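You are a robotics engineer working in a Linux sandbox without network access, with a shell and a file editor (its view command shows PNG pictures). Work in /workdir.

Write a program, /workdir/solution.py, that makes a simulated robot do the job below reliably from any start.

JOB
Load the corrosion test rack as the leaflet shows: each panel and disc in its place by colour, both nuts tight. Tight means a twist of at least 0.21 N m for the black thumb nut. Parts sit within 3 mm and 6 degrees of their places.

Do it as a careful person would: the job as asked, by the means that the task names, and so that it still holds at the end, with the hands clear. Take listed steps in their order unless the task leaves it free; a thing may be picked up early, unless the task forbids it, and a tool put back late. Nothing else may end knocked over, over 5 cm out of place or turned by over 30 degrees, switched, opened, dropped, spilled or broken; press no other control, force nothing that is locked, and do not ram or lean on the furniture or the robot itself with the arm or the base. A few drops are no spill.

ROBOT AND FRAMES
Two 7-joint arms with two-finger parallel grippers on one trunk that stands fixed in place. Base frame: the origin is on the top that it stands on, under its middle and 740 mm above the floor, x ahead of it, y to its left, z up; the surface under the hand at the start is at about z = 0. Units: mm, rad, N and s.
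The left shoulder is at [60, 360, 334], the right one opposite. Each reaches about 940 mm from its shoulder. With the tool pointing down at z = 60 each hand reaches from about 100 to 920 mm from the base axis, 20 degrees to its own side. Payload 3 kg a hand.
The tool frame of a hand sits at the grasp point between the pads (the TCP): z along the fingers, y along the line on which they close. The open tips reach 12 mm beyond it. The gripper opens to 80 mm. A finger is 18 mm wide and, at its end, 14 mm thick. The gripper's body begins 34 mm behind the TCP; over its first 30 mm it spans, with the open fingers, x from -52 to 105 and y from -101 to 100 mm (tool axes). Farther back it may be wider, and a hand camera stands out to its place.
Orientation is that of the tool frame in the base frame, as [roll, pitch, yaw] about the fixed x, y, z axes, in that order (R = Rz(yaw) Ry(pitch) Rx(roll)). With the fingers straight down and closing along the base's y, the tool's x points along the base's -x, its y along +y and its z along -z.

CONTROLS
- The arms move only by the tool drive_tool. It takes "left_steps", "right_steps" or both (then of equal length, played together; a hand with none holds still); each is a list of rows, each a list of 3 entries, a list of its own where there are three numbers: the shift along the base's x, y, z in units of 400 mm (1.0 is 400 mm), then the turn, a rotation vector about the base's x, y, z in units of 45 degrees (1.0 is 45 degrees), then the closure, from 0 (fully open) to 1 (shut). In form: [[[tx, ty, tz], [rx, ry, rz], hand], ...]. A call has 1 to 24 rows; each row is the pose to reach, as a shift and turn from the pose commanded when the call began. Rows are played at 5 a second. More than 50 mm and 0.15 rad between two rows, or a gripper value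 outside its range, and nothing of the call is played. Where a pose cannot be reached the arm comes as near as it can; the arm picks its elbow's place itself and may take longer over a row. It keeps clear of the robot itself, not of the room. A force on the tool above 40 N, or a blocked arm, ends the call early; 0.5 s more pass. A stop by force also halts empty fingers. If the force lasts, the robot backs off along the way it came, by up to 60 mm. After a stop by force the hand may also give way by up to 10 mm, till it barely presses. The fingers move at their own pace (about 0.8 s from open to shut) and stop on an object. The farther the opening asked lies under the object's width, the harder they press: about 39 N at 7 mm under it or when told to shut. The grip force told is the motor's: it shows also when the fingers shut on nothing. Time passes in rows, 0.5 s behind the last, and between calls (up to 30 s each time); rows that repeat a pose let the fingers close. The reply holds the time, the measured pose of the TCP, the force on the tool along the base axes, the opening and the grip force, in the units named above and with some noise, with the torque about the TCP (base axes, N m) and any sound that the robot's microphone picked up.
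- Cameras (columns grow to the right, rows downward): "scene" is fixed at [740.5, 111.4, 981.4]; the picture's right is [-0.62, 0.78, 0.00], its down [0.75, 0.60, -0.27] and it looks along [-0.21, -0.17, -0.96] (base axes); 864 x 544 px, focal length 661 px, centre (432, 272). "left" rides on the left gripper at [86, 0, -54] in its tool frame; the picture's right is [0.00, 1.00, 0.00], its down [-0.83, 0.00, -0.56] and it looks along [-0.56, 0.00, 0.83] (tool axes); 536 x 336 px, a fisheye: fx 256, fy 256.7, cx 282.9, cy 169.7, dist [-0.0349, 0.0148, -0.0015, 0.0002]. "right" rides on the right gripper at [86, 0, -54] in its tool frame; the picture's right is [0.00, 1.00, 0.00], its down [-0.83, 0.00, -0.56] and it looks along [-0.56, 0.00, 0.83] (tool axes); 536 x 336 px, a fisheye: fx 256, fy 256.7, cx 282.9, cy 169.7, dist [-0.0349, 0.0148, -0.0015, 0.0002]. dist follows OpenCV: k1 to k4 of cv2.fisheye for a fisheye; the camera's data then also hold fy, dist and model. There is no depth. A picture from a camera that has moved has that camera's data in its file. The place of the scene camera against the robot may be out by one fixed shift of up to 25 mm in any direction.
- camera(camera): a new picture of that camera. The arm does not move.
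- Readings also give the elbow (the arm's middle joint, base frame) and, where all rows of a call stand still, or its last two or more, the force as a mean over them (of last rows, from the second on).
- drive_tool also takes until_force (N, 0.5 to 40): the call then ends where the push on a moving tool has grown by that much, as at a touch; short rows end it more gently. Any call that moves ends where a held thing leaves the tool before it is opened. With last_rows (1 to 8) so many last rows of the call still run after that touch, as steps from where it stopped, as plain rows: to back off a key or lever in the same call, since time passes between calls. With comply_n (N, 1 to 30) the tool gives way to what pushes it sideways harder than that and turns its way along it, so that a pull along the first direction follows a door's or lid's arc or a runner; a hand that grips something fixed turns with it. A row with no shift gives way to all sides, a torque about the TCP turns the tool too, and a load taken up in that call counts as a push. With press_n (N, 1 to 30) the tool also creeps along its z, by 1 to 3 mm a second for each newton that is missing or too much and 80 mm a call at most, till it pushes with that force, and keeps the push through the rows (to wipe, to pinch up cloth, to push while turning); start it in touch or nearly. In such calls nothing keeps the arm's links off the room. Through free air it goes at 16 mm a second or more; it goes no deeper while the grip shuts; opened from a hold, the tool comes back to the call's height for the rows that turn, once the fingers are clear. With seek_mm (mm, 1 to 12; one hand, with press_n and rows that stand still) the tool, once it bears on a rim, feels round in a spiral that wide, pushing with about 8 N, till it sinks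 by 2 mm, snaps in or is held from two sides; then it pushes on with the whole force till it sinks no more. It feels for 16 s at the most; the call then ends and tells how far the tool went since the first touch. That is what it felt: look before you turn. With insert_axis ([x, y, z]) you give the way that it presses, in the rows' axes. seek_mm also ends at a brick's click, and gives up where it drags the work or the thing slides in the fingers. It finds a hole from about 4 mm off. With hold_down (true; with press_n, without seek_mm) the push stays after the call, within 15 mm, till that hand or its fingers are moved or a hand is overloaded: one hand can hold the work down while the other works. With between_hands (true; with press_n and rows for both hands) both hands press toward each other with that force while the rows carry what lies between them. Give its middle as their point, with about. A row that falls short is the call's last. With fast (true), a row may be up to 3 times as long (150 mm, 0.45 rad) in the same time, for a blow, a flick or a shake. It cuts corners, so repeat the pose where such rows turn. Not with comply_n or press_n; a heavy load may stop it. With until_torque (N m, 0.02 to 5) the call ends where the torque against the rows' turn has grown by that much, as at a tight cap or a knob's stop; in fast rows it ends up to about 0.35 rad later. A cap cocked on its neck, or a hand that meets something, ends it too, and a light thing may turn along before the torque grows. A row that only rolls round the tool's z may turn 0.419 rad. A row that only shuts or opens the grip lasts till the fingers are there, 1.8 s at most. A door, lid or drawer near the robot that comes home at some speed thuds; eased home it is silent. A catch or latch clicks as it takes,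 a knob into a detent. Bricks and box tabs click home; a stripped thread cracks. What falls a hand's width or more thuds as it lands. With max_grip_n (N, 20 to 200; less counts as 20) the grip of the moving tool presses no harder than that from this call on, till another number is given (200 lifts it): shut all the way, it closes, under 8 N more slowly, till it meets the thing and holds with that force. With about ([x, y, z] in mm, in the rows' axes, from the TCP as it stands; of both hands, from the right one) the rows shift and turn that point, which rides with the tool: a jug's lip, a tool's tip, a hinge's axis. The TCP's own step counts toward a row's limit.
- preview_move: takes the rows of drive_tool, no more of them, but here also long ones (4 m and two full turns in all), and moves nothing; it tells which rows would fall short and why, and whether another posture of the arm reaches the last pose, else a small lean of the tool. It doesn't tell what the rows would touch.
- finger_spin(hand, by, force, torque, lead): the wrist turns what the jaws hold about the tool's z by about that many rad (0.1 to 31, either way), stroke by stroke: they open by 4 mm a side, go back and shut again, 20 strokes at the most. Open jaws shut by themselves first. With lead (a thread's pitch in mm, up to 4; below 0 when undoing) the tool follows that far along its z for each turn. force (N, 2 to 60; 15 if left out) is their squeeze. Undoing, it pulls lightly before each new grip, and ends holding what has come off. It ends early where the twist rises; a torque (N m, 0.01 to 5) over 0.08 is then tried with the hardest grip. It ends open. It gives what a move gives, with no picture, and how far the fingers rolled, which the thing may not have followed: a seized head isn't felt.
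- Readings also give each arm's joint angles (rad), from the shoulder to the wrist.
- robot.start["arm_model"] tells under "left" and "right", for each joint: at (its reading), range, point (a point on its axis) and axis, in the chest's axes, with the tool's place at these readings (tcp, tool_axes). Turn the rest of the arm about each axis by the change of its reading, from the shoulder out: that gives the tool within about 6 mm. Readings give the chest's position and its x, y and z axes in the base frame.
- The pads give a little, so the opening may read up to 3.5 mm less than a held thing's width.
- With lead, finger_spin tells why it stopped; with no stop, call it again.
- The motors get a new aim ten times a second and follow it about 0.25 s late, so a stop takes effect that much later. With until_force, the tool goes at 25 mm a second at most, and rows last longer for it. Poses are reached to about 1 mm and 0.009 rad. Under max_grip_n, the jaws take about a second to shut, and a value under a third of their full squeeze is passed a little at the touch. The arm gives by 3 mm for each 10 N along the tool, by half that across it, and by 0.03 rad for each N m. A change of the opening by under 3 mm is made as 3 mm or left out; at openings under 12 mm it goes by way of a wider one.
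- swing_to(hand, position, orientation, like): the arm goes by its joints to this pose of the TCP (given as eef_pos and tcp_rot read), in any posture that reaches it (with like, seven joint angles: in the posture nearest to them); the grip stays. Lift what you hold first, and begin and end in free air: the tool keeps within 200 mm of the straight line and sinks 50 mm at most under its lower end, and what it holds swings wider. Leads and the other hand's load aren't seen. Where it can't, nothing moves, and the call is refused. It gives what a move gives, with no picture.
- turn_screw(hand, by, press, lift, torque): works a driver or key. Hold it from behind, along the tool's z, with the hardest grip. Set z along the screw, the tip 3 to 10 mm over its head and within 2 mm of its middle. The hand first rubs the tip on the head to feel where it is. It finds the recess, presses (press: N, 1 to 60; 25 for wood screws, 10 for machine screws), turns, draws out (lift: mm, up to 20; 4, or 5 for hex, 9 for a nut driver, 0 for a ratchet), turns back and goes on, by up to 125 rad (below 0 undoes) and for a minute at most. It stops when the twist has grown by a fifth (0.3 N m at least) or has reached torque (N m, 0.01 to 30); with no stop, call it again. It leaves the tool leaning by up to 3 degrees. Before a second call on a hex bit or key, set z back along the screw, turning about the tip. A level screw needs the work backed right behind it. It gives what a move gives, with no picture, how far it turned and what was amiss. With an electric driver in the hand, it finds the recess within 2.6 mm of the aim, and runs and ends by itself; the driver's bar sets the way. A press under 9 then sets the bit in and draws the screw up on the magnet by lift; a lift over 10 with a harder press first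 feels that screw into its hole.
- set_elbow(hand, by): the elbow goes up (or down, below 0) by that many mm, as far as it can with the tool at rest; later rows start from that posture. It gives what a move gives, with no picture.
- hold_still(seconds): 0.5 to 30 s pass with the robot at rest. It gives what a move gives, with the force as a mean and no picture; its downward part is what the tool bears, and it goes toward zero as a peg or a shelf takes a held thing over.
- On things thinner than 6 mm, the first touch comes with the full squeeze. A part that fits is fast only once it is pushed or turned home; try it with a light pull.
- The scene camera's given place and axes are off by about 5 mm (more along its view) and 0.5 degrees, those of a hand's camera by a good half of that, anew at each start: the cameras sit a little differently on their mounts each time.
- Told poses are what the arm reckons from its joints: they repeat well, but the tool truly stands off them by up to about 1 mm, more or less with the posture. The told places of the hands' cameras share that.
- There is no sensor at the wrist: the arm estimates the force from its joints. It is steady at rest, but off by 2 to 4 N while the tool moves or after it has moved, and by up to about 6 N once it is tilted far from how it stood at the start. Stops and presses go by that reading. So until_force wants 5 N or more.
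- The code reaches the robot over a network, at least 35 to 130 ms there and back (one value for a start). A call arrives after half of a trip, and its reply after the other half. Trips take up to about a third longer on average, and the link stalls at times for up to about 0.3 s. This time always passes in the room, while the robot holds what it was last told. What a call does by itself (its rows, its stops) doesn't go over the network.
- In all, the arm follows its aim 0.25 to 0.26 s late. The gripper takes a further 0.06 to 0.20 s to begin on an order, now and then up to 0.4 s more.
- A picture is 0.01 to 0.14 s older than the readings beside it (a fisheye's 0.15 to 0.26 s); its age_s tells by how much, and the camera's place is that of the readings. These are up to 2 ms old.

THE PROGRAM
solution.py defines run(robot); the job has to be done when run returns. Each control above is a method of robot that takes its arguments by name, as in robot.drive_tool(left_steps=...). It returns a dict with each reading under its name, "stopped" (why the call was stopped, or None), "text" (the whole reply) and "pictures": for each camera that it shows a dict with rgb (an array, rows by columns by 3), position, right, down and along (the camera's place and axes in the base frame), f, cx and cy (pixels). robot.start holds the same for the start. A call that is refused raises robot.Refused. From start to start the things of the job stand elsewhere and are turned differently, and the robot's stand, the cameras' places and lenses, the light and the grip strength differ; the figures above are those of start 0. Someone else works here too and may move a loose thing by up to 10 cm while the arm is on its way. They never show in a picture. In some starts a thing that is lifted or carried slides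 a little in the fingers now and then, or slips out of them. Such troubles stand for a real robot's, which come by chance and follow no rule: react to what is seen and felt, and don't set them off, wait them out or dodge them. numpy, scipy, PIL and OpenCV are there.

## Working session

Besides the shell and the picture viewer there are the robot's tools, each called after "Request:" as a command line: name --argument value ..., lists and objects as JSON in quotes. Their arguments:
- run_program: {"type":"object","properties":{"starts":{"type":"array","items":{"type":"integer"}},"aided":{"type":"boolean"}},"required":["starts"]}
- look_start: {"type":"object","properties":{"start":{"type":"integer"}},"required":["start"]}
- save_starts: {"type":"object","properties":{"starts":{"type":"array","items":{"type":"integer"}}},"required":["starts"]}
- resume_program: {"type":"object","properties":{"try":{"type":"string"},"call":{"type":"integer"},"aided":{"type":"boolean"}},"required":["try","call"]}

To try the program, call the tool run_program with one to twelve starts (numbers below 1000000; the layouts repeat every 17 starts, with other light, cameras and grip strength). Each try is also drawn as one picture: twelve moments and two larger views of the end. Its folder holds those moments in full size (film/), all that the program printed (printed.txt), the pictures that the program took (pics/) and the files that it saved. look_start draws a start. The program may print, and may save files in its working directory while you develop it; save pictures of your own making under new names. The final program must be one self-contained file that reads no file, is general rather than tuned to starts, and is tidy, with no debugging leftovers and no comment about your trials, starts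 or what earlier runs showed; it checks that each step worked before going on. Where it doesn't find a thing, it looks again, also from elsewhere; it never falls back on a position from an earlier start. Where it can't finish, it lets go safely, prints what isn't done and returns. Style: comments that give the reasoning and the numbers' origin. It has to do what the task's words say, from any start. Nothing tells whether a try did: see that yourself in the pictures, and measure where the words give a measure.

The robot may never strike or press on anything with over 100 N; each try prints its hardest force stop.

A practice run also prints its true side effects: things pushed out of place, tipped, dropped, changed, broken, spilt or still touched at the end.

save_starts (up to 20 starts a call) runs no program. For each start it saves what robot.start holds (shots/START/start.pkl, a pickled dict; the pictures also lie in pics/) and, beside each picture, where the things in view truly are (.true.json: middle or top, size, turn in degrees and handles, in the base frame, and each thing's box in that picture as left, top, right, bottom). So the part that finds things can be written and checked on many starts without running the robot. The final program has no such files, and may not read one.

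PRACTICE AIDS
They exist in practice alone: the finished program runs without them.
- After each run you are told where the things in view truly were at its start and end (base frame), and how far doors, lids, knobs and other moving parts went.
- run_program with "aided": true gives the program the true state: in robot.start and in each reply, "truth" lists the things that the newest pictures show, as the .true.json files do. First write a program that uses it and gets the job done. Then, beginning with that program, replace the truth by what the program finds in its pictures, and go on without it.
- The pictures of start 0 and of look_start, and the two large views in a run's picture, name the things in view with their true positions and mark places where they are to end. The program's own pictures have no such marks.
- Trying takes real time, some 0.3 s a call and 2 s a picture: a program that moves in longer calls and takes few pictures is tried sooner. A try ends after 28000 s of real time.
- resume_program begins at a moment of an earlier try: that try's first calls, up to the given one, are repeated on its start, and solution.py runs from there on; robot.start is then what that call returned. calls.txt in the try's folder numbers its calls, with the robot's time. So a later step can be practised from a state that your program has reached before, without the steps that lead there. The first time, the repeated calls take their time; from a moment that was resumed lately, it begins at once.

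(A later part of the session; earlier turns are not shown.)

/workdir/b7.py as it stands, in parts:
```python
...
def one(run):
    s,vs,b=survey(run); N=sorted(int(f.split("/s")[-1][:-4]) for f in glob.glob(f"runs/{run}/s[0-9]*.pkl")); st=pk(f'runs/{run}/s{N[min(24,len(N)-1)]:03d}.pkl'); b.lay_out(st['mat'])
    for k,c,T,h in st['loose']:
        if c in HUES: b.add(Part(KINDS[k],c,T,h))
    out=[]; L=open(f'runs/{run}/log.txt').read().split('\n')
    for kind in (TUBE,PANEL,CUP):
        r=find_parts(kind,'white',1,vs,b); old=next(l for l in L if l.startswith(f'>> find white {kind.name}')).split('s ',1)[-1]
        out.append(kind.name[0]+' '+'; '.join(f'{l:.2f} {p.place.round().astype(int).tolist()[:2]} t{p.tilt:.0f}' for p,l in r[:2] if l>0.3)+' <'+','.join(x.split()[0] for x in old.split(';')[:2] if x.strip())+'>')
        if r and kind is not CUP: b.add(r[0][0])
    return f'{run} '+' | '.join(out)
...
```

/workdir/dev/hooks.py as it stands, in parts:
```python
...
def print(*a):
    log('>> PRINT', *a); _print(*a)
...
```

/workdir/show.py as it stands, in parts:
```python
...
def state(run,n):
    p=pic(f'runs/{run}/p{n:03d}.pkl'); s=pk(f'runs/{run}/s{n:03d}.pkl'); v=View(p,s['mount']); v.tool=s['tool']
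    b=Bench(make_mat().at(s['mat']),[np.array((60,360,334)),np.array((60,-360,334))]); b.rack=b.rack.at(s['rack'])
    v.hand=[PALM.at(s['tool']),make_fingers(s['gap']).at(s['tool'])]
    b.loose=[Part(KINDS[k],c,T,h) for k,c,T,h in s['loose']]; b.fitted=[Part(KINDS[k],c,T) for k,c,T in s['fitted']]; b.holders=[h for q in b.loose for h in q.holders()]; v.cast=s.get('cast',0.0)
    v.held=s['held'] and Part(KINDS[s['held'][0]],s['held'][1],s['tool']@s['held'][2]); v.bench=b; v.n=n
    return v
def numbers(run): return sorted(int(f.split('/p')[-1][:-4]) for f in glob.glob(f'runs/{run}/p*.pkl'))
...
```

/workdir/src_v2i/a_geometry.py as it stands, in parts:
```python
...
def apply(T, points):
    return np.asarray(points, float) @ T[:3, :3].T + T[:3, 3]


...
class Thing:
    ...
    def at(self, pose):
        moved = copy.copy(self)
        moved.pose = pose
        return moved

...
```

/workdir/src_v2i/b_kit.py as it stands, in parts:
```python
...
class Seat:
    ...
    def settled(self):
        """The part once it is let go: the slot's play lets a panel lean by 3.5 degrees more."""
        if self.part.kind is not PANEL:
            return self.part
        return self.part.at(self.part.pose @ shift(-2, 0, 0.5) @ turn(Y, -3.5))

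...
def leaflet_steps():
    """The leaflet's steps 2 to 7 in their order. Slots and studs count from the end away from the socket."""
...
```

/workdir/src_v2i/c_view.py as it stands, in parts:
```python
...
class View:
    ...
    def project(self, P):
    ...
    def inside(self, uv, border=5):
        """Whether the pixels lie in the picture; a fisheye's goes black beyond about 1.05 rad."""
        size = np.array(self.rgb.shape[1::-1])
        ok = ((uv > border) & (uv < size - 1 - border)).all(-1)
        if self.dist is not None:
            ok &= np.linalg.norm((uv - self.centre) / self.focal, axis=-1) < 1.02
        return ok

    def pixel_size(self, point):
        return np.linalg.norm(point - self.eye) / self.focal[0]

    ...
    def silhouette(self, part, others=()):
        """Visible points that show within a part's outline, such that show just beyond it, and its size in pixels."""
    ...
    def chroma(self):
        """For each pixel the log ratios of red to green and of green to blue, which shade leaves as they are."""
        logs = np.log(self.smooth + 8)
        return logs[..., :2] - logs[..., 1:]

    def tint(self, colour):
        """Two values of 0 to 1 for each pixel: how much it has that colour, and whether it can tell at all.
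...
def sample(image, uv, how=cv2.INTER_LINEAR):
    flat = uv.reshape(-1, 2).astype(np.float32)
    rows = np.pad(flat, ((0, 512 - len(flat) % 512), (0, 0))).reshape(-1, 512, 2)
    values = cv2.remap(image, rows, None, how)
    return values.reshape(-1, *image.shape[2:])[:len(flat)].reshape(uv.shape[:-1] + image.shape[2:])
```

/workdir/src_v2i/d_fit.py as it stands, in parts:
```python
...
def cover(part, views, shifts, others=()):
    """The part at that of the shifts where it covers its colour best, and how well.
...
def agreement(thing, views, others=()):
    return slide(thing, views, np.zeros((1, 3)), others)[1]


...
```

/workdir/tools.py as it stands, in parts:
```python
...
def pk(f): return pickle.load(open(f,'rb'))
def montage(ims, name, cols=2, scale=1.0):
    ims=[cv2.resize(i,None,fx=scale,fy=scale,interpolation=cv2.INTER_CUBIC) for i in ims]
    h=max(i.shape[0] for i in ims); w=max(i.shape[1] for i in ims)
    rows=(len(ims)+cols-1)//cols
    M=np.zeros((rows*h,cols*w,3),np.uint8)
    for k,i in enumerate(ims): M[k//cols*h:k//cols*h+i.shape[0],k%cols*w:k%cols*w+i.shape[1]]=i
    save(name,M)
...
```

```bash
cd /workdir && cat src/f_arm.py src/g_plan.py
```

```text
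# ---------------------------------------------------------------- the arms

DOWN = np.diag([-1.0, 1, -1, 1])
FULL_GAP = 80.0
WRIST = (0, 0, -210)    # in the tool's frame
STRETCHED = 0.6         # the elbow's angle from which bending it less gains hardly any reach


def tool(place, yaw=0.0, lean=0.0):
    """A tool pose with the fingers down; a lean above 0 lifts the hand's camera."""
    return shift(*place) @ turn(Z, yaw) @ turn(Y, lean) @ DOWN


def steps_between(A, B, mm, rad):
    twist = twist_to(A, B)
    n = 1 + int(0.999 * max(np.linalg.norm(twist[:3]) / mm, np.linalg.norm(twist[3:]) / rad))
    return [nudge(A, twist * k / n) for k in range(1, n + 1)]


class Arm:
    def __init__(self, robot, side):
        self.robot, self.side = robot, side
        self.note(robot.start)
        self.aim = self.pose
        self.opening = min(self.gap, FULL_GAP)
        self.mount, self.cast = np.eye(4), 0.0      # what the survey finds out about the hand's camera
        self.held = None    # the part between the fingers, in the tool's frame
        self.width = 0.0    # and the jaws' opening on it
        model = robot.start["arm_model"][side]
        chest = shift(*robot.start["chest position"])
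        chest[:3, :3] = np.array(robot.start["chest axes"]).T
        self.zero, self.limits = np.array(model["at"]), np.array(model["range"])
        self.pivots, self.axes = apply(chest, model["point"]), unit(model["axis"]) @ chest[:3, :3].T
        self.tool_at_zero = self.pose
        self.shoulder = self.pivots[1]
        self.other_shoulder = self.shoulder * [1, -1, 1]
        self.camera = inv(self.pose) @ View(robot.start["pictures"][side]).told
        # With the tool down, this yaw against the arm's own heading is the middle of the last joint's range.
        self.mid_roll = 0.0
        self.mid_roll = self.posture(self.pose)[6] + np.degrees(self.limits[6].mean() - self.zero[6]) * self.axes[6, 2]

    def note(self, reply):
        self.reply = reply
        self.pose = shift(*reply[self.side + "_eef_pos"])
        self.pose[:3, :3] = Rotation.from_euler("xyz", reply[self.side + "_tcp_rot"]).as_matrix()
        self.gap = reply[self.side + "_finger_gap"]
        self.joints = np.array(reply[self.side + "_joint angles"])
        self.elbow = np.array(reply[self.side + "_elbow"])
        self.torque = reply[self.side + "_torque"][2]

    @property
    def bulk(self):
        """Points on the hand and on what it holds, in the tool's frame."""
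        return BULK if self.held is None else np.vstack([BULK, self.held.rim()])

    def lowest(self, pose):
        return apply(pose, self.bulk)[:, 2].min()

    # ---- reach

    def forward(self, joints):
        """The tool's pose and the Jacobian at these joint angles."""
        T, pivots, axes = np.eye(4), [], []
        turns = Rotation.from_rotvec(self.axes * (joints - self.zero)[:, None]).as_matrix()
        for pivot, axis, R in zip(self.pivots, self.axes, turns):
            pivots.append(apply(T, pivot))
            axes.append(T[:3, :3] @ axis)
            link = shift(*(pivot - R @ pivot))
            link[:3, :3] = R
            T = T @ link
        T = T @ self.tool_at_zero
        return T, np.vstack([np.cross(axes, T[:3, 3] - np.array(pivots)).T, np.array(axes).T])

    def solve(self, pose):
        """The joint angles for a pose in the plain posture, with the elbow up; None out of reach."""
        joints, scale = self.zero.copy(), np.array([1, 1, 1, 300, 300, 300.0])
        here, there = self.posture(self.tool_at_zero), self.posture(pose)
        joints[6] += np.radians(there[6] - here[6]) * self.axes[6, 2]
        joints[0] += np.radians(self.bearing(there[:3]) - self.bearing(here[:3])) * self.axes[0, 2]
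        for _ in range(25):
            T, J = self.forward(joints)
            miss, J = twist_to(T, pose) * scale, J * scale[:, None]
            if np.linalg.norm(miss) < 1.0:
                return joints
            back = J.T @ inv(J @ J.T + 100 * np.eye(6))
            elbow_up = -0.3 * joints * np.eye(7)[2]
            step = back @ (miss - J @ elbow_up) + elbow_up
            joints = joints + step * min(1, 0.5 / np.abs(step).max())
            joints[3] = max(joints[3], STRETCHED)
        return None

    def room(self, pose):
        """How far (rad) the nearest joint is from its limit at a pose; the elbow also from being stretched."""
        # The robot keeps the wrist this far from its own shoulder, and from the other arm's upright part.
        wrist = apply(pose, WRIST)
        crowded = np.linalg.norm(wrist - self.shoulder) < 285 or np.linalg.norm((wrist - self.other_shoulder)[:2]) < 220
        joints = None if crowded else self.solve(pose)
        if joints is None:
            return -1.0
        return min((joints - self.limits[:, 0]).min(), (self.limits[:, 1] - joints).min(), joints[3] - STRETCHED)

    def bearing(self, place):
        return heading(place - self.shoulder)

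    def posture(self, pose):
        """A pose as its place, its lean (a rotation vector) and its roll from the middle of the wrist's range."""
        lean = unit(np.cross(-Z, pose[:3, 2])) * np.radians(angle(-Z, pose[:3, 2]))
        yaw = heading(-Rotation.from_rotvec(-lean).apply(pose[:3, 0]))
        return np.r_[pose[:3, 3], lean, (yaw - self.bearing(pose[:3, 3]) - self.mid_roll + 180) % 360 - 180]

    def course(self, goal, height):
        """Poses from here to goal that keep the hand and what it holds above height on the way.

        The roll goes the way that the wrist can, and the hand keeps 280 mm from the shoulder,
        about where the folded elbow meets its limit.
        """
        a, b = self.posture(self.aim), self.posture(goal)
        nearest = min(280, *(np.linalg.norm((p[:3] - self.shoulder)[:2]) for p in (a, b)))
        legs = int(np.ceil(np.abs((b - a) / [110, 110, 110, 0.35, 0.35, 0.35, 20]).max() + 1e-6))
        poses = []
        for p in np.linspace(a, b, legs + 1):
            out = p[:2] - self.shoulder[:2]
            p[:2] = self.shoulder[:2] + unit(out) * max(np.linalg.norm(out), nearest)
            pose = nudge(tool(p[:3], p[6] + self.mid_roll + self.bearing(p[:3])), np.r_[0, 0, 0, p[3:6]])
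            poses.append(raised(pose, max(0, height - self.lowest(pose))))
        return poses + [goal]

    def reaches(self, poses):
        """Whether the robot itself finds that the hand can go through these poses."""
        with suppress(self.robot.Refused):
            reply = self.robot.preview_move(**{self.side + "_steps": self.rows(poses[-24:])})
            return "fall short" not in reply["text"]
        return False

    # ---- motion

    def rows(self, poses):
        rows, last = [], np.zeros(3)
        for pose in poses:
            step, rotation = np.split(twist_to(self.aim, pose), 2)
            # Beyond half a turn the rotation vector has to go on growing instead of jumping round.
            last = min(rotation, rotation - 2 * np.pi * unit(rotation), key=lambda r: np.linalg.norm(r - last))
            rows.append([(step / 400).tolist(), (last / (np.pi / 4)).tolist(), float(1 - self.opening / FULL_GAP)])
        return rows

    def drive(self, poses, **options):
        """Play up to 24 poses as rows, and tell whether the hand was stopped short."""
        try:
            self.note(self.robot.drive_tool(**{self.side + "_steps": self.rows(poses)}, **options))
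        except self.robot.Refused:
            return True
        stopped = bool(self.reply["stopped"]) or "out of reach" in self.reply["text"]
        # Rows count from the commanded pose, which isn't told. The measured one scatters
        # by 1 mm round it, so it corrects the reckoning only a little, unless that is lost.
        off = twist_to(poses[-1], self.pose)
        lost = stopped or np.linalg.norm(off[:3]) > 3 or np.linalg.norm(off[3:]) > 0.03
        self.aim = self.pose if lost else nudge(poses[-1], 0.3 * off)
        return stopped

    def move(self, *poses, pace=40.0, **options):
        """Go straight through the poses, pace mm a row, and rest for a row; tells whether that was stopped."""
        rows = [row for A, B in zip([self.aim, *poses], poses) for row in steps_between(A, B, pace, 0.13)]
        if len(rows) < 24:
            return self.drive(rows + rows[-1:], **options)
        return self.drive(rows[:23], **options) or self.move(*rows[23:], pace=pace, **options)

    def jaws(self, opening, **options):
        self.opening = float(np.clip(opening, 0, FULL_GAP))
        return self.drive([self.aim], **options)

    def unroll(self):
        """Roll the tool till the last joint is in the middle of its range, which may be the longer way round."""
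        roll = np.degrees(self.limits[6].mean() - self.joints[6]) * (self.axes[6] @ self.tool_at_zero[:3, 2])
        self.move(self.aim @ turn(Z, roll / 2), self.aim @ turn(Z, roll))

    def tuck(self):
        """Raise the elbow if it has swung out sideways, where it could meet the furniture."""
        sideways = unit(np.cross(Z, apply(self.pose, WRIST) - self.shoulder))
        if abs((self.elbow - self.shoulder) @ sideways) > 80:
            self.note(self.robot.set_elbow(hand=self.side, by=300))

    @property
    def wound(self):
        """Whether the arm has twisted itself, as it does where the tool comes into line with the forearm."""
        return abs(self.joints[4]) > 1.7 or abs(self.joints[2]) > 1.3

    def swing(self, pose):
        """Go to a pose by the joints and end in the plain posture, if the robot finds a way."""
        plain = self.solve(pose)
        with suppress(self.robot.Refused):
            self.note(self.robot.swing_to(hand=self.side, position=pose[:3, 3].tolist(),
                                          orientation=Rotation.from_matrix(pose[:3, :3]).as_euler("xyz").tolist(),
                                          like=(self.zero if plain is None else plain).tolist()))
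            self.aim = self.pose

    def look(self):
        """A picture of the hand's camera; the arm has by then crept on, as the camera's place tells."""
        view = View(self.robot.camera(camera=self.side)["pictures"][self.side], self.mount, self.cast)
        self.pose = view.told @ inv(self.camera)
        view.hand = [PALM.at(self.pose), make_fingers(self.gap).at(self.pose)]
        return view


# ---------------------------------------------------------------- choosing grasps
# The functions here list tool poses, the best first. What costs time to check is left to Space.

@dataclass(eq=False)
class Grasp:
    part: Part              # turned so that its frame's top is the end that is gripped
    pose: np.ndarray        # the tool's
    grip: Grip
    opening: float = 0.0    # of the jaws on the way in

    @property
    def held(self):
        return self.part.at(inv(self.pose) @ self.part.pose)

    @property
    def spare(self):
        """By how much the tool may stay behind this pose, and still have enough of the part between the pads."""
        place = inv(self.pose) @ self.part.pose @ self.grip.frame
        return self.grip.shallowest + self.grip.by_the_top * abs(place[2, 2]) - place[2, 3]

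    def above(self, height):
        """The tool on its way in or out, which is the steepest one along the pads."""
        closing = self.pose[:3, 1]
        return shift(*(height * unit(Z - closing[2] * closing))) @ self.pose


def lean_of(pose):
    return angle(pose[:3, 2], -Z)


def sinkage(held):
    """How far a held part may slide down and still be held: its top then lies 2 mm over the fingertips."""
    return 10 - held.rim()[:, 2].min()


def strain(arm, pose):
    """How awkward a pose is for an arm: a lean of 20 degrees counts like a roll of 90 from the middle."""
    return lean_of(pose) / 20 + (arm.posture(pose)[6] / 90) ** 2


def by_cost(options):
    return [option for option, _ in sorted(options, key=score)]


def grasps(arms, part):
    """(arm, grasp) for the ways to pinch a part from above, other things being equal with the first of the arms.

    The hand meets the table beyond a lean of about 50 degrees.
    """
    options = []
    askews = np.arange(-90, 91, 7.5) if part.kind.reversible else np.arange(-180, 180, 7.5)
    # The line on which the jaws close may slope as much as the part leans out of its rest.
    steepest = 0.2 + np.sin(np.radians(min(abs(part.tilt - tilt) for tilt in (0, *part.kind.tilts))))
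    for n, grip in enumerate(part.kind.grips):
        hands = [grip.frame @ turn(Y, askew) @ DOWN @ shift(z=-grip.deepest) for askew in askews]
        for turned, (askew, hand) in itertools.product(part.turns(), zip(askews, hands)):
            pose = turned.pose @ hand
            slope = abs(pose[2, 1])
            if pose[2, 2] < -np.cos(np.radians(53)) and (slope < steepest or part.kind is PANEL):
                cost = abs(askew) / 12 + 15 * slope + 4 * n
                options += [((arm, Grasp(turned, pose, grip)), cost + strain(arm, pose) + 2 * k)
                            for k, arm in enumerate(arms)]
    return by_cost(options)


def placings(arm, held, pose, towards):
    """The tool poses that bring a held part to pose, best those in which the camera looks towards a point."""
    options = []
    for spin in held.spins():
        at = pose @ spin @ inv(held.pose)
        if lean_of(at) < 66:
            away = angle(-at[:3, 0] * [1, 1, 0], (towards - at[:3, 3]) * [1, 1, 0])
            options.append((at, strain(arm, at) + away / 90))
    return by_cost(options)


def settings(arm, held, spot, steepest):
    """The tool poses that set a held part down over spot, each with the part as it then comes to rest.

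    Only rests count that are tilted by less than steepest, the more upright the better.
    """
    kind, options = held.kind, []
    leans = [turn(Y, degrees) for degrees in range(-60, 61, 5)] + [turn(X, degrees) for degrees in (-42, 42)]
    for leaning, rest in itertools.product(leans, rests(kind, held.colour)):
        part = held.at(leaning @ DOWN @ held.pose)
        off = abs(part.tilt - rest.tilt)
        if kind is PANEL:
            off = min(angle(part.pose[:3, 0], Z), angle(part.pose[:3, 0], -Z))
        if rest.steady and rest.tilt < steepest and off <= max(4, kind.righting):
            for yaw in range(0, 360, 15):
                over = shift(*spot) @ turn(Z, yaw)
                pose = over @ shift(*-part.place[:2], -part.rim()[:, 2].min()) @ leaning @ DOWN
                lying = rest.at(over @ turn(Z, heading(part.axis)) @ rest.pose)
                options.append(((pose, lying), strain(arm, pose) + off / 8 + rest.tilt / 10))
    return by_cost(options)


def meetings(giver, taker, held):
    """The ways to pass a held part on: the giver's pose, and the taker's grasp of it there.

    The hands point at each other and slope down alike, in front of the trunk and above the leaflet's top.
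    """
    grip, options = held.kind.grips[0], []
    for turned in held.turns():
        take = turned.pose @ grip.frame @ DOWN @ shift(z=-grip.deepest)
        hands = [HAND.at(take), make_fingers(grip.width + 20).at(take)]
        own = np.vstack([HAND.skin(10), make_fingers(held.kind.grips[-1].width).skin(5)])
        if angle(Z, take[:3, 2]) > 125 or distance(hands, own).min() < 4:
            continue
        ahead, up = unit(Z - take[:3, 2]), -unit(Z + take[:3, 2])
        between = shift(*held.place)
        between[:3, :3] = np.c_[ahead, np.cross(up, ahead), up]
        for x, y, yaw in itertools.product((480, 400, 560), (0, -100, 100), (0, -25, 25)):
            give = shift(x, y, 280) @ turn(Z, heading(taker.shoulder - giver.shoulder) + yaw) @ inv(between)
            grasp = Grasp(turned.at(give @ turned.pose), give @ take, grip, grip.width + 20)
            cost = strain(giver, give) + strain(taker, grasp.pose) + np.hypot(x - 480, y) / 200
            options.append(((give, grasp), cost))
    return by_cost(options)


class Space:
    """What a hand has to keep clear of: the large things as they are, the small ones as points on their skins."""

    def __init__(self, bench, but=None):
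        plate, *fittings = bench.rack.solids
        # The sides of the mat and the plate are known to 3 mm only, their tops much better.
        tops = [Thing("top", [Block(2 * solid.half + [6, 6, 0], solid.at)], thing.pose)
                for thing, solid in ((bench.mat, bench.mat.solids[0]), (bench.rack, plate))]
        self.large = [bench.table, bench.fences, *bench.walls, *tops]
        small = [Thing("fittings", fittings, bench.rack.pose), *bench.holders, *bench.parts()]
        self.points = np.vstack([thing.skin(4) for thing in small if thing is not but])
        self.body = HAND.skin(40)

    def fingers_clear(self, pose, opening, margin):
        """The fingers may come as near as 0.7 mm to a top, since that is felt and does no harm."""
        fingers = make_fingers(opening).at(pose)
        return distance(self.large, fingers.skin(10)).min() > 0.7 and fingers.distance(self.points, 8).min() > margin

    def body_clear(self, pose, margin):
        return (distance(self.large, apply(pose, self.body)).min() > margin
                and HAND.at(pose).distance(self.points, margin + 1).min() > margin)

    def admit(self, grasp, margin, deep):
        """The grasp as deep and with as wide an opening as there is room for; or None."""
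        grip = grasp.grip
        spare = grip.shallowest - grip.deepest if deep else grasp.spare
        if self.body_clear(grasp.pose, 3 + 2 * margin) and HAND.distance(grasp.held.rim()).min() > 3:
            for back, play in itertools.product(np.arange(0, spare + 0.1, 0.75), (14, 8)):
                pose = grasp.pose @ shift(z=-back)
                if self.fingers_clear(pose, grip.width + play, margin):
                    return Grasp(grasp.part, pose, grip, grip.width + play)
        return None

    def lowest(self, pose, axis, seat, opening):
        """How far up the axis from pose the hand has to stop on its way to a seat; None if that is too early."""
        for height in np.arange(0, seat.way - seat.least + 0.1, 2.0):
            at = shift(*(height * axis)) @ pose
            if self.body_clear(at, 4) and self.fingers_clear(at, opening, 0.5):
                return height
        return None


def free_spots(bench, near, but=None):
    """Places on the mat with the most room round them, the nearer the better."""
    P = bench.table_top(20, (-100, -320), (120, 320)).reshape(-1, 3) + MAT_TOP * Z
    things = [thing for thing in [bench.rack, *bench.holders, *bench.parts(), *bench.walls] if thing is not but]
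    room = distance(things, P + 12 * Z, within=90)
    spots = []
    for spot in P[np.argsort(np.linalg.norm(P - near, axis=1) / 10 - room + 1e3 * (room < 35))]:
        if all(np.linalg.norm(spot - other) > 60 for other in spots):
            spots.append(spot)
    return spots[:4]
```

```bash
cd /workdir && grep -n -B9 'SEATED white panel' runs/041_start146/log.txt | grep -E 'camera|SEATED' | cut -c1-100; cat > t2.py <<'EOF'
from show import *
import re
ims=[]
seat=list(leaflet_steps())[1]
for run in sys.argv[1:]:
    L=open(f'runs/{run}/log.txt').read().split('\n'); ns=[]
    for i,l in enumerate(L):
        if 'SEATED white panel' in l: ns+=[int(x[1:].split()[0]) for x in L[:i] if ' camera ' in x][-2:]
    for n in ns[:4]:
        v=state(run,n); p=seat.part.at(v.bench.rack.pose@seat.settled.pose); P=p.place
        uv=v.project(P); s=v.pixel_size(P); r=80/s
        M=np.array([[150/r,0,150-uv[0]*150/r],[0,150/r,150-uv[1]*150/r]])
        a=cv2.warpAffine(v.rgb,M,(300,300),flags=cv2.INTER_CUBIC); t=v.tint('white'); t=(np.dstack([t[...,0],t[...,0],0.5*t[...,0]+0.5*(1-t[...,1])])*255).astype(np.uint8)
        a=np.vstack([a,cv2.warpAffine(t,M,(300,300))]); cv2.putText(a,f'{run[-3:]}:{v.n}',(3,15),0,0.5,(255,0,0),1); ims.append(a)
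        W,B,_=v.silhouette(p); print(run,n,round(agreement(p,[v]),2),round(cover(p,[v],np.zeros((1,3)))[1],2),np.median(sample(v.chroma(),v.project(W))-v.cast,0).round(3),np.round(v.cast,3))
montage(ims,'m.png',4,1)
EOF
python3 t2.py 041_start146 041_start149
```

```text
240-#218 camera right
242-#221 camera right
243:>> SEATED white panel in slot 2 2 [-0.41  0.2   0.36] [ 0.56  0.45 -0.16] 0.02 0.02 True
246-#224 camera right
248-#227 camera right
249:>> SEATED white panel in slot 2 2 [-0.44  0.46  0.09] [ 0.49  0.29 -0.2 ] 0.09 0.09 True
041_start146 218 0.58 0.45 [0.021 0.049] [-0.002 -0.   ]
041_start146 221 0.39 -0.03 [0.002 0.001] [-0.002 -0.   ]
041_start146 224 0.75 0.54 [0.02  0.051] [-0.002 -0.   ]
041_start146 227 0.54 0.0 [0.002 0.001] [-0.002 -0.   ]
041_start149 183 0.62 0.65 [0.068 0.064] [-0.086  0.024]
041_start149 187 0.44 0.76 [0.056 0.054] [-0.086  0.024]
041_start149 644 0.63 0.77 [0.059 0.054] [-0.02  -0.003]
041_start149 647 0.63 0.83 [0.055 0.045] [-0.02  -0.003]
```

View /workdir/v/m.png

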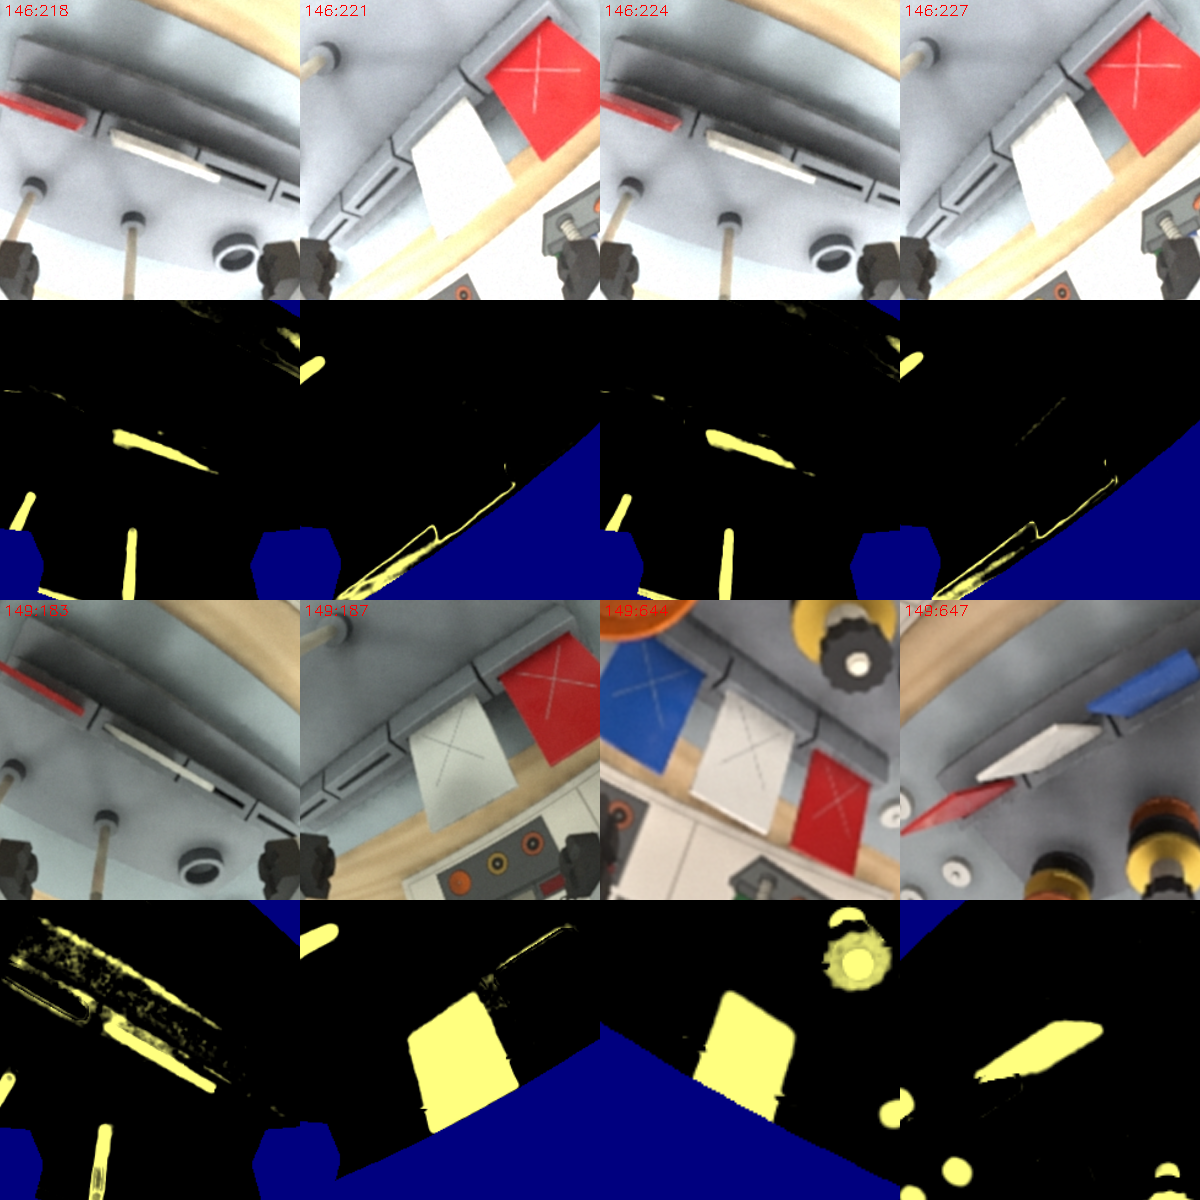

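```bash
cd /workdir && python3 show.py 041_start146 4 7 10 13 16 19 26 29 32; grep '>>' runs/041_start146/log.txt | sed '/PICKED/,$d' | grep -v lean | cut -c1-200; cat > t4.py <<'EOF'
from show import *
import os
for run in sorted(r.split('/')[-1] for p in ('041','038','036','026') for r in glob.glob(f'runs/{p}_*')):
    out={}
    for n in numbers(run)[:12]:
        v=state(run,n); side=pk(f'runs/{run}/p{n:03d}.pkl')['side']
        P=apply(v.bench.mat.pose,list(itertools.product(range(-130,131,20),range(-325,326,20),[9]))); P=P[v.inside(v.project(P))]
        out.setdefault(side,[]).append(int(np.percentile(sample(v.smooth,v.project(P)).max(1),70)))
    print(run[-3:],{k[0]:(min(x),max(x)) for k,x in out.items()},end='; ')
EOF
python3 t4.py
```

```text
>> flat 2s rack [469.3 -91.5 0.0] z[0.00 0.00 1.00] h0.1 0.43
>> mount [ 1.51 -2.59  1.94] [0.53 0.13 0.01] rack [464.8 -89.2 -0.1] z[-0.01 0.00 1.00] h0.1
>> mount [-1.94  1.11 -2.48] [-0.08 -0.04  0.04] rack [465.5 -90.9 -0.6] z[-0.00 -0.00 1.00] h0.1
>> flat 1s mat [505.5 -90.5 0.0] z[0.00 0.00 1.00] h0.1 0.49
>> find red panel 3s 0.71 [384, 199, 48] t1H
>> find blue panel 3s 0.67 [385, 114, 48] t0H
>> find green panel 3s 0.72 [459, 199, 48] t0H
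>> find orange funnel 39s 0.73 [641, 104, 46] t1
>> find orange funnel 5s 0.70 [641, 105, 45] t1
>> inspect orange funnel [641.4 104.2 45.7] z[0.01 -0.00 1.00] h0.0 -> orange funnel [641.5 104.5 45.4] z[0.00 -0.01 1.00] h0.0
>> find copper disc 5s 0.74 [466, -281, 19] t0H; 0.35 [390, -412, 19] t0H
>> find copper disc 0s 
>> inspect copper disc [390.2 -412.3 19.0] z[0.00 -0.00 1.00] h0.0 H -> None
>> find brass disc 2s 0.75 [390, -281, 19] t0H; 0.72 [391, -347, 19] t0H
>> find white tube 25s 0.41 [582, 335, 14] t86
>> find white tube 1s 0.68 [581, 344, 14] t90
>> gaping 0.31 0.68 0.61
>> inspect white tube [582.4 335.1 13.6] z[-0.09 0.99 0.06] h94.3 -> white tube [581.4 344.3 14.3] z[-0.10 1.00 0.01] h94.9
>> find white panel 33s 0.28 [460, 114, 48] t0H
>> find white panel 1s 0.58 [460, 114, 48] t0H
>> inspect white panel [460.3 114.2 48.2] z[0.00 -0.00 1.00] h0.0 H -> white panel [460.1 113.8 47.8] z[0.01 0.00 1.00] h0.1 H
>> find white cup 2s 0.45 [580, 374, 18] t81
>> find white spacer 6s 
>> find black nut 10s 0.78 [663, -49, 17] t0; 0.78 [648, -179, 17] t0; 0.45 [505, -3, 39] t90; 0.38 [478, -405, 21] t90; 0.37 [451, -409, 21] t90
>> find black nut 1s 0.77 [662, -48, 17] t0
>> inspect black nut [662.7 -49.2 16.7] z[0.00 0.00 1.00] h-0.0 -> black nut [662.0 -47.8 16.7] z[-0.00 0.00 1.00] h0.0
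>> find black nut 1s 0.76 [648, -179, 17] t0
>> inspect black nut [648.4 -179.1 17.0] z[0.00 -0.00 1.00] h0.0 -> black nut [648.1 -178.9 16.7] z[-0.00 0.00 1.00] h-0.0
>> find steel disc 2s 0.80 [465, -412, 19] t0H; 0.78 [465, -346, 19] t0H
>> find copper disc 6s 0.55 [390, -412, 19] t0H
>> find copper disc 0s 
>> inspect copper disc [390.4 -412.5 19.0] z[0.00 -0.00 1.00] h0.0 H -> None
>> find white cup 4s 0.51 [581, 375, 18] t82; 0.36 [582, 317, 21] t76
>> find white spacer 12s 0.42 [575, 381, 22] t29
>> find white spacer 1s 0.36 [576, 382, 10] t90
>> inspect white spacer [575.2 380.8 22.1] z[0.30 -0.39 0.87] h-45.5 -> white spacer [575.6 382.3 9.9] z[-0.27 0.96 0.00] h110.1
>> find copper disc 1s 0.71 [390, -412, 19] t0H
>> find white cup 4s 0.52 [583, 317, 21] t82
>> find white spacer 12s 
>> recognise red panel [384.1 198.9 47.6] z[0.01 -0.00 1.00] h0.8 H -> [385.7 199.1 47.5] z[-0.00 -0.00 1.00] h-0.4 0.72
106 {'r': (168, 181), 'l': (162, 190)}; 108 {'r': (145, 172), 'l': (147, 175)}; 109 {'r': (149, 177), 'l': (156, 171)}; 110 {'r': (153, 174), 'l': (151, 175)}; 111 {'r': (149, 161), 'l': (145, 178)}; 112 {'r': (162, 179), 'l': (137, 164)}; 114 {'r': (142, 153), 'l': (116, 147)}; 118 {'r': (167, 203), 'l': (144, 172)}; 102 {'r': (155, 184), 'l': (162, 194)}; 103 {'r': (143, 161), 'l': (146, 181)}; 104 {'r': (138, 156), 'l': (110, 141)}; 105 {'r': (151, 171), 'l': (140, 185)}; 107 {'r': (137, 184), 'l': (123, 149)}; 113 {'r': (168, 194), 'l': (154, 175)}; 115 {'r': (145, 165), 'l': (129, 145)}; 116 {'r': (137, 153), 'l': (132, 158)}; 117 {'r': (171, 198), 'l': (151, 167)}; 123 {'r': (154, 177), 'l': (153, 177)}; 125 {'r': (127, 158), 'l': (144, 160)}; 127 {'r': (156, 182), 'l': (145, 172)}; 119 {'r': (155, 178), 'l': (166, 179)}; 120 {'r': (154, 174), 'l': (145, 157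)}; 121 {'r': (138, 158), 'l': (114, 148)}; 122 {'r': (146, 161), 'l': (137, 157)}; 124 {'r': (143, 164), 'l': (144, 181)}; 126 {'r': (123, 143), 'l': (155, 189)}; 128 {'r': (143, 159), 'l': (146, 195)}; 129 {'r': (172, 206), 'l': (167, 205)}; 130 {'r': (150, 195), 'l': (143, 150)}; 131 {'r': (137, 159), 'l': (131, 147)}; 132 {'r': (149, 180), 'l': (154, 174)}; 133 {'r': (144, 153), 'l': (130, 156)}; 134 {'r': (162, 187), 'l': (145, 183)}; 145 {'r': (136, 161), 'l': (152, 168)}; 146 {'r': (250, 254), 'l': (157, 177)}; 147 {'r': (171, 208), 'l': (136, 160)}; 148 {'r': (147, 161), 'l': (160, 189)}; 149 {'r': (158, 179), 'l': (159, 170)}; 150 {'r': (131, 151), 'l': (140, 164)}; 151 {'r': (139, 169), 'l': (135, 160)}; 152 {'r': (144, 160), 'l': (159, 180)}; 153 {'r': (117, 149), 'l': (144, 183)}; 154 {'r': (134, 161), 'l': (139, 158)}; 162 {'r': (156, 192), 'l': (143, 168)}; 
```

View /workdir/v/m.png

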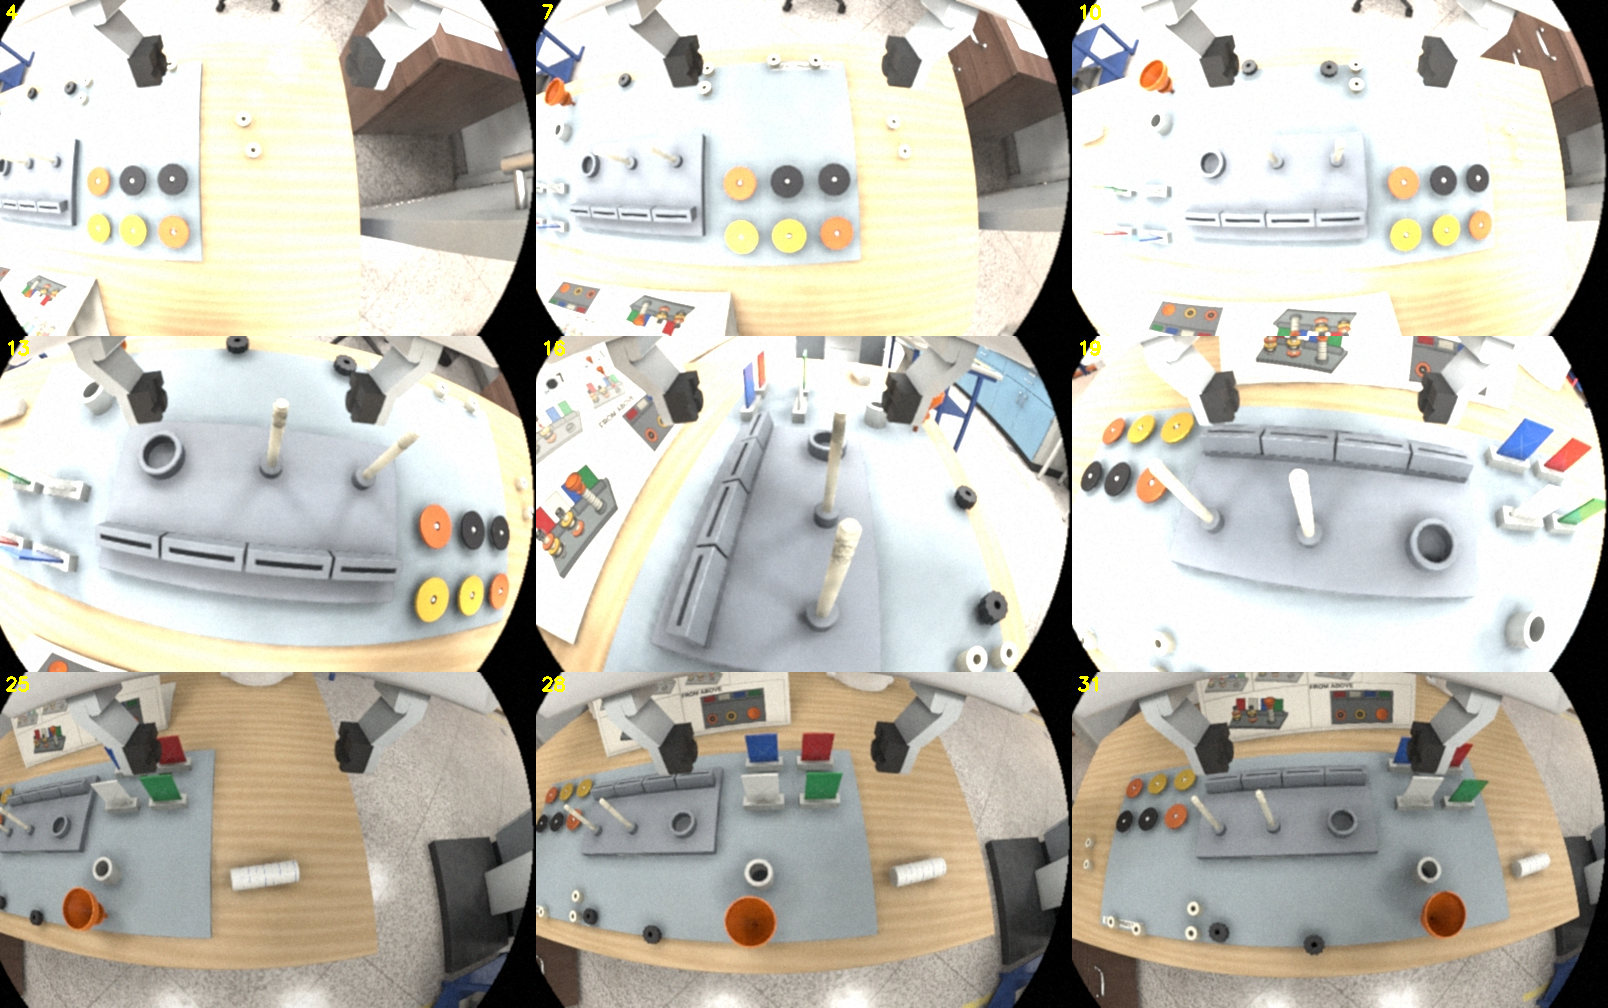

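```bash
cd /workdir; for s in 147 150; do grep '>>' runs/041_start$s/log.txt | grep -v lean | tail -9 | cut -c1-230; done; cat mix.py | head -20; ls runs/041_start147/p*.pkl | tail -3;  ls runs/041_start150/p*.pkl | tail -3; grep -n -E 'PRINT|SET DOWN|PICKED' runs/041_start147/log.txt | cut -c1-200
```

```text
>> LOWER brass disc on stud 2 True
>> SEATED brass disc on stud 2 1 [-0.41  0.17 -0.64] [ 1.3   0.46 -0.  ] 0.75 0.75 True
>> recognise white spacer [597.1 -283.9 16.0] z[-0.00 -0.00 1.00] h60.0 -> [597.3 -283.2 15.6] z[0.00 0.01 1.00] h60.0 0.61
>> PICKED 0s white spacer [597.1 -283.9 16.0] z[-0.00 -0.00 1.00] h-0.0 right stage None held [-0.1 0.0 6.4] z[0.00 -0.00 -1.00] h-179.9
>> sight [-1.5 -0.3 6.8] z[-0.03 0.00 -1.00] h-179.9 agree 0.59 0.57 0.51 True rack [464.2 9.8 0.0] z[0.00 0.00 1.00] h0.1 
>> LOWER white spacer on stud 1 True
>> SEATED white spacer on stud 1 1 [ 0.17 -0.03  0.93] [ 1.83  0.25 -0.  ] 0.74 0.74 True
>> NO PLAN 4s white spacer [608.0 -34.0 17.6] z[-0.90 0.44 0.00] h154.6
>> PRINT Stopped: no hand can take the white spacer where it lies. Not done: white spacer on stud 2, black nut on stud 1, black nut on stud 2, tube in the socket, funnel on the tube.
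>> SEATED copper disc on stud 1 1 [-0.94  1.26 -0.71] [0.47 0.19 0.  ] 0.77 0.77 True
>> recognise brass disc [508.8 -241.1 19.9] z[-0.00 0.00 1.00] h90.0 H -> [509.1 -240.0 19.8] z[-0.00 0.00 1.00] h90.0 0.83
>> PICKED 0s brass disc [508.8 -241.1 19.9] z[-0.00 0.00 1.00] h0.0 H right stage None held [-0.1 -0.0 4.4] z[-0.00 0.00 -1.00] h-179.8
>> PRINT Trying again: the brass disc slipped out of the fingers.
>> find brass disc 3s 0.65 [488, -142, 41] t35
>> find brass disc 1s 0.69 [488, -143, 42] t35
>> inspect brass disc [487.6 -142.4 40.7] z[0.40 0.42 0.82] h44.9 -> brass disc [487.7 -142.6 41.8] z[0.41 0.41 0.82] h29.6
>> NO PLAN 3s brass disc [487.7 -142.6 41.8] z[0.41 0.41 0.82] h29.6
>> PRINT Stopped: no hand can take the brass disc where it lies. Not done: brass disc on stud 2, white spacer on stud 1, white spacer on stud 2, black nut on stud 1, black nut on stud 2, tube in the socket, funnel on the tube.
# mix.py run:N ... [-o] [-b]: montage across runs
import sys; from show import *
ims=[]; sc=1.5 if '-b' in sys.argv else 1
for a in sys.argv[1:]:
    if a[0]=='-': continue
    r,n=a.split(':'); run=[d.split('/')[-1] for d in glob.glob('runs/'+r.replace('_','_start'))][0]; N=numbers(run); v=state(run,min(N,key=lambda k:abs(k-int(n))))
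    im=overlay(v,[v.bench.rack,*v.bench.parts()]+([v.held] if v.held else []),sc=2) if '-o' in sys.argv else np.ascontiguousarray(v.rgb[::-1,::-1])
    im=cv2.resize(im,(int(536*sc),int(336*sc)),interpolation=cv2.INTER_AREA); cv2.putText(im,f'{r}:{v.n}',(5,18),0,0.6,(255,255,0),2); ims.append(im)
montage(ims,'m.png',2 if sc>1 or len(ims)==4 else min(3,len(ims)),1)
runs/041_start147/p597.pkl
runs/041_start147/p604.pkl
runs/041_start147/p612.pkl
runs/041_start150/p424.pkl
runs/041_start150/p427.pkl
runs/041_start150/p430.pkl
141:>> PICKED 0s red panel [383.9 299.0 47.4] z[0.01 -0.00 1.00] h-1.4 H left stage None held [-0.3 0.1 27.0] z[0.00 -0.00 -1.00] h-89.9
185:>> PICKED 0s white panel [461.1 214.8 48.2] z[0.00 -0.00 1.00] h0.2 H left stage None held [0.0 0.0 27.1] z[0.00 -0.00 -1.00] h-90.1
225:>> PICKED 0s blue panel [384.9 214.0 47.8] z[-0.00 0.00 1.00] h0.9 H left stage None held [-0.1 0.1 26.6] z[-0.00 -0.00 -1.00] h-89.7
255:>> PICKED 0s green panel [459.9 299.5 47.6] z[-0.00 0.00 1.00] h0.7 H left stage None held [3.3 0.2 26.5] z[-0.13 -0.01 -0.99] h-89.9
256:>> PRINT Trying again: the hand can't bring the green panel in slot 4.
271:>> SET DOWN green panel [549.0 305.2 9.0] z[-0.79 0.62 0.00] h65.6
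282:>> PICKED 0s green panel [549.0 305.2 9.0] z[-0.79 0.62 0.00] h65.6 left stage 79.90992084640514 held [-13.0 -0.0 11.3] z[1.00 0.00 -0.00] h-97.0
320:>> PICKED 0s steel disc [464.9 -312.3 18.8] z[-0.00 -0.00 1.00] h-0.0 H right stage None held [0.1 -0.0 4.4] z[-0.00 0.00 -1.00] h179.9
323:>> PRINT Trying again: the steel disc slipped out of the fingers.
342:>> PRINT Trying again: the steel disc doesn't lie as was thought.
350:>> PICKED 0s steel disc [475.7 -254.5 25.2] z[0.05 -0.03 1.00] h-104.7 right stage None held [-0.6 -0.0 3.2] z[-0.01 0.01 -1.00] h-179.9
370:>> PICKED 0s copper disc [389.7 -312.4 19.4] z[-0.00 -0.00 1.00] h-0.0 H right stage None held [-0.2 0.0 4.9] z[0.00 -0.00 -1.00] h179.9
373:>> PRINT Trying again: the copper disc slipped out of the fingers.
399:>> PICKED 0s copper disc [389.9 -312.1 19.3] z[0.00 -0.00 1.00] h0.0 H right stage None held [0.0 -0.0 4.4] z[-0.00 0.00 -1.00] h-179.9
419:>> PICKED 0s white spacer [656.0 -269.6 15.8] z[-0.00 -0.00 1.00] h-0.0 right stage None held [-0.4 0.0 6.8] z[0.00 -0.00 -1.00] h-179.8
440:>> PICKED 0s white spacer [639.0 -396.4 7.7] z[0.00 0.00 1.00] h-0.0 right stage None held [-0.3 -0.0 6.4] z[0.00 0.00 -1.00] h-179.9
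443:>> PRINT Trying again: the white spacer slipped out of the fingers.
465:>> PICKED 0s white spacer [652.1 -211.9 15.6] z[0.00 0.00 1.00] h-0.0 right stage None held [-0.2 0.0 6.6] z[-0.00 -0.00 -1.00] h180.0
485:>> PICKED 0s brass disc [390.0 -246.5 19.7] z[-0.00 0.00 1.00] h0.0 H right stage None held [0.0 -0.0 4.0] z[-0.00 0.00 -1.00] h180.0
488:>> PRINT Trying again: the brass disc slipped out of the fingers.
507:>> PICKED 0s brass disc [378.0 -272.2 11.2] z[-0.01 0.00 1.00] h-0.0 right stage None held [0.5 0.0 10.0] z[0.13 -0.00 -0.99] h180.0
528:>> PRINT Trying again: the steel disc slipped out of the fingers.
547:>> PICKED 0s steel disc [465.8 -246.5 19.1] z[0.00 -0.00 1.00] h-0.0 H right stage None held [0.5 0.0 4.1] z[0.00 -0.00 -1.00] h179.7
567:>> PICKED 0s white spacer [583.6 -403.8 8.0] z[0.00 -0.00 1.00] h0.0 right stage None held [0.1 -0.0 6.3] z[-0.00 0.00 -1.00] h179.7
587:>> PICKED 0s white spacer [431.7 -419.0 7.7] z[-0.00 -0.00 1.00] h-0.0 right stage None held [0.4 0.0 6.7] z[-0.00 -0.00 -1.00] h-179.8
607:>> PICKED 0s copper disc [465.6 -180.1 19.2] z[-0.00 0.00 1.00] h0.0 H right stage None held [-0.3 -0.0 4.4] z[-0.00 0.00 -1.00] h180.0
627:>> PICKED 0s brass disc [390.0 -180.6 19.6] z[-0.01 -0.00 1.00] h-0.0 H right stage None held [-0.4 -0.0 4.3] z[0.00 0.00 -1.00] h-179.9
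646:>> PICKED 0s white spacer [597.1 -283.9 16.0] z[-0.00 -0.00 1.00] h-0.0 right stage None held [-0.1 0.0 6.4] z[0.00 -0.00 -1.00] h-179.9
661:>> PRINT Stopped: no hand can take the white spacer where it lies. Not done: white spacer on stud 2, black nut on stud 1, black nut on stud 2, tube in the socket, funnel on the tube.
```

```bash
cd /workdir && sed -n '443,462p' runs/041_start147/log.txt | cut -c1-160 | grep -E 'camera|>>'; python3 mix.py 041_147:412 041_147:415 041_150:427 041_150:430 -b
```

```text
>> PRINT Trying again: the white spacer slipped out of the fingers.
#426 camera right
#429 camera right
>> lean 1s white spacer [609.4 -35.9 23.9] z[0.27 0.77 0.58] h67.2 0.46
>> lean 1s white spacer [653.2 -211.4 15.3] z[-0.11 -0.04 0.99] h-135.4 0.67
>> find white spacer 3s 0.51 [608, -35, 16] t0
#432 camera right
#435 camera right
>> lean 1s white spacer [607.7 -33.5 16.7] z[0.91 -0.41 -0.08] h156.7 0.52
>> find white spacer 1s 0.58 [608, -34, 18] t90
>> inspect white spacer [608.4 -35.0 16.0] z[-0.00 -0.00 1.00] h0.0 -> white spacer [608.0 -34.0 17.6] z[-0.90 0.44 0.00] h154.6
#438 camera right
>> recognise white spacer [652.1 -211.9 15.6] z[0.00 0.00 1.00] h60.0 -> [652.3 -211.1 15.5] z[0.00 0.01 1.00] h60.0 0.59
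```

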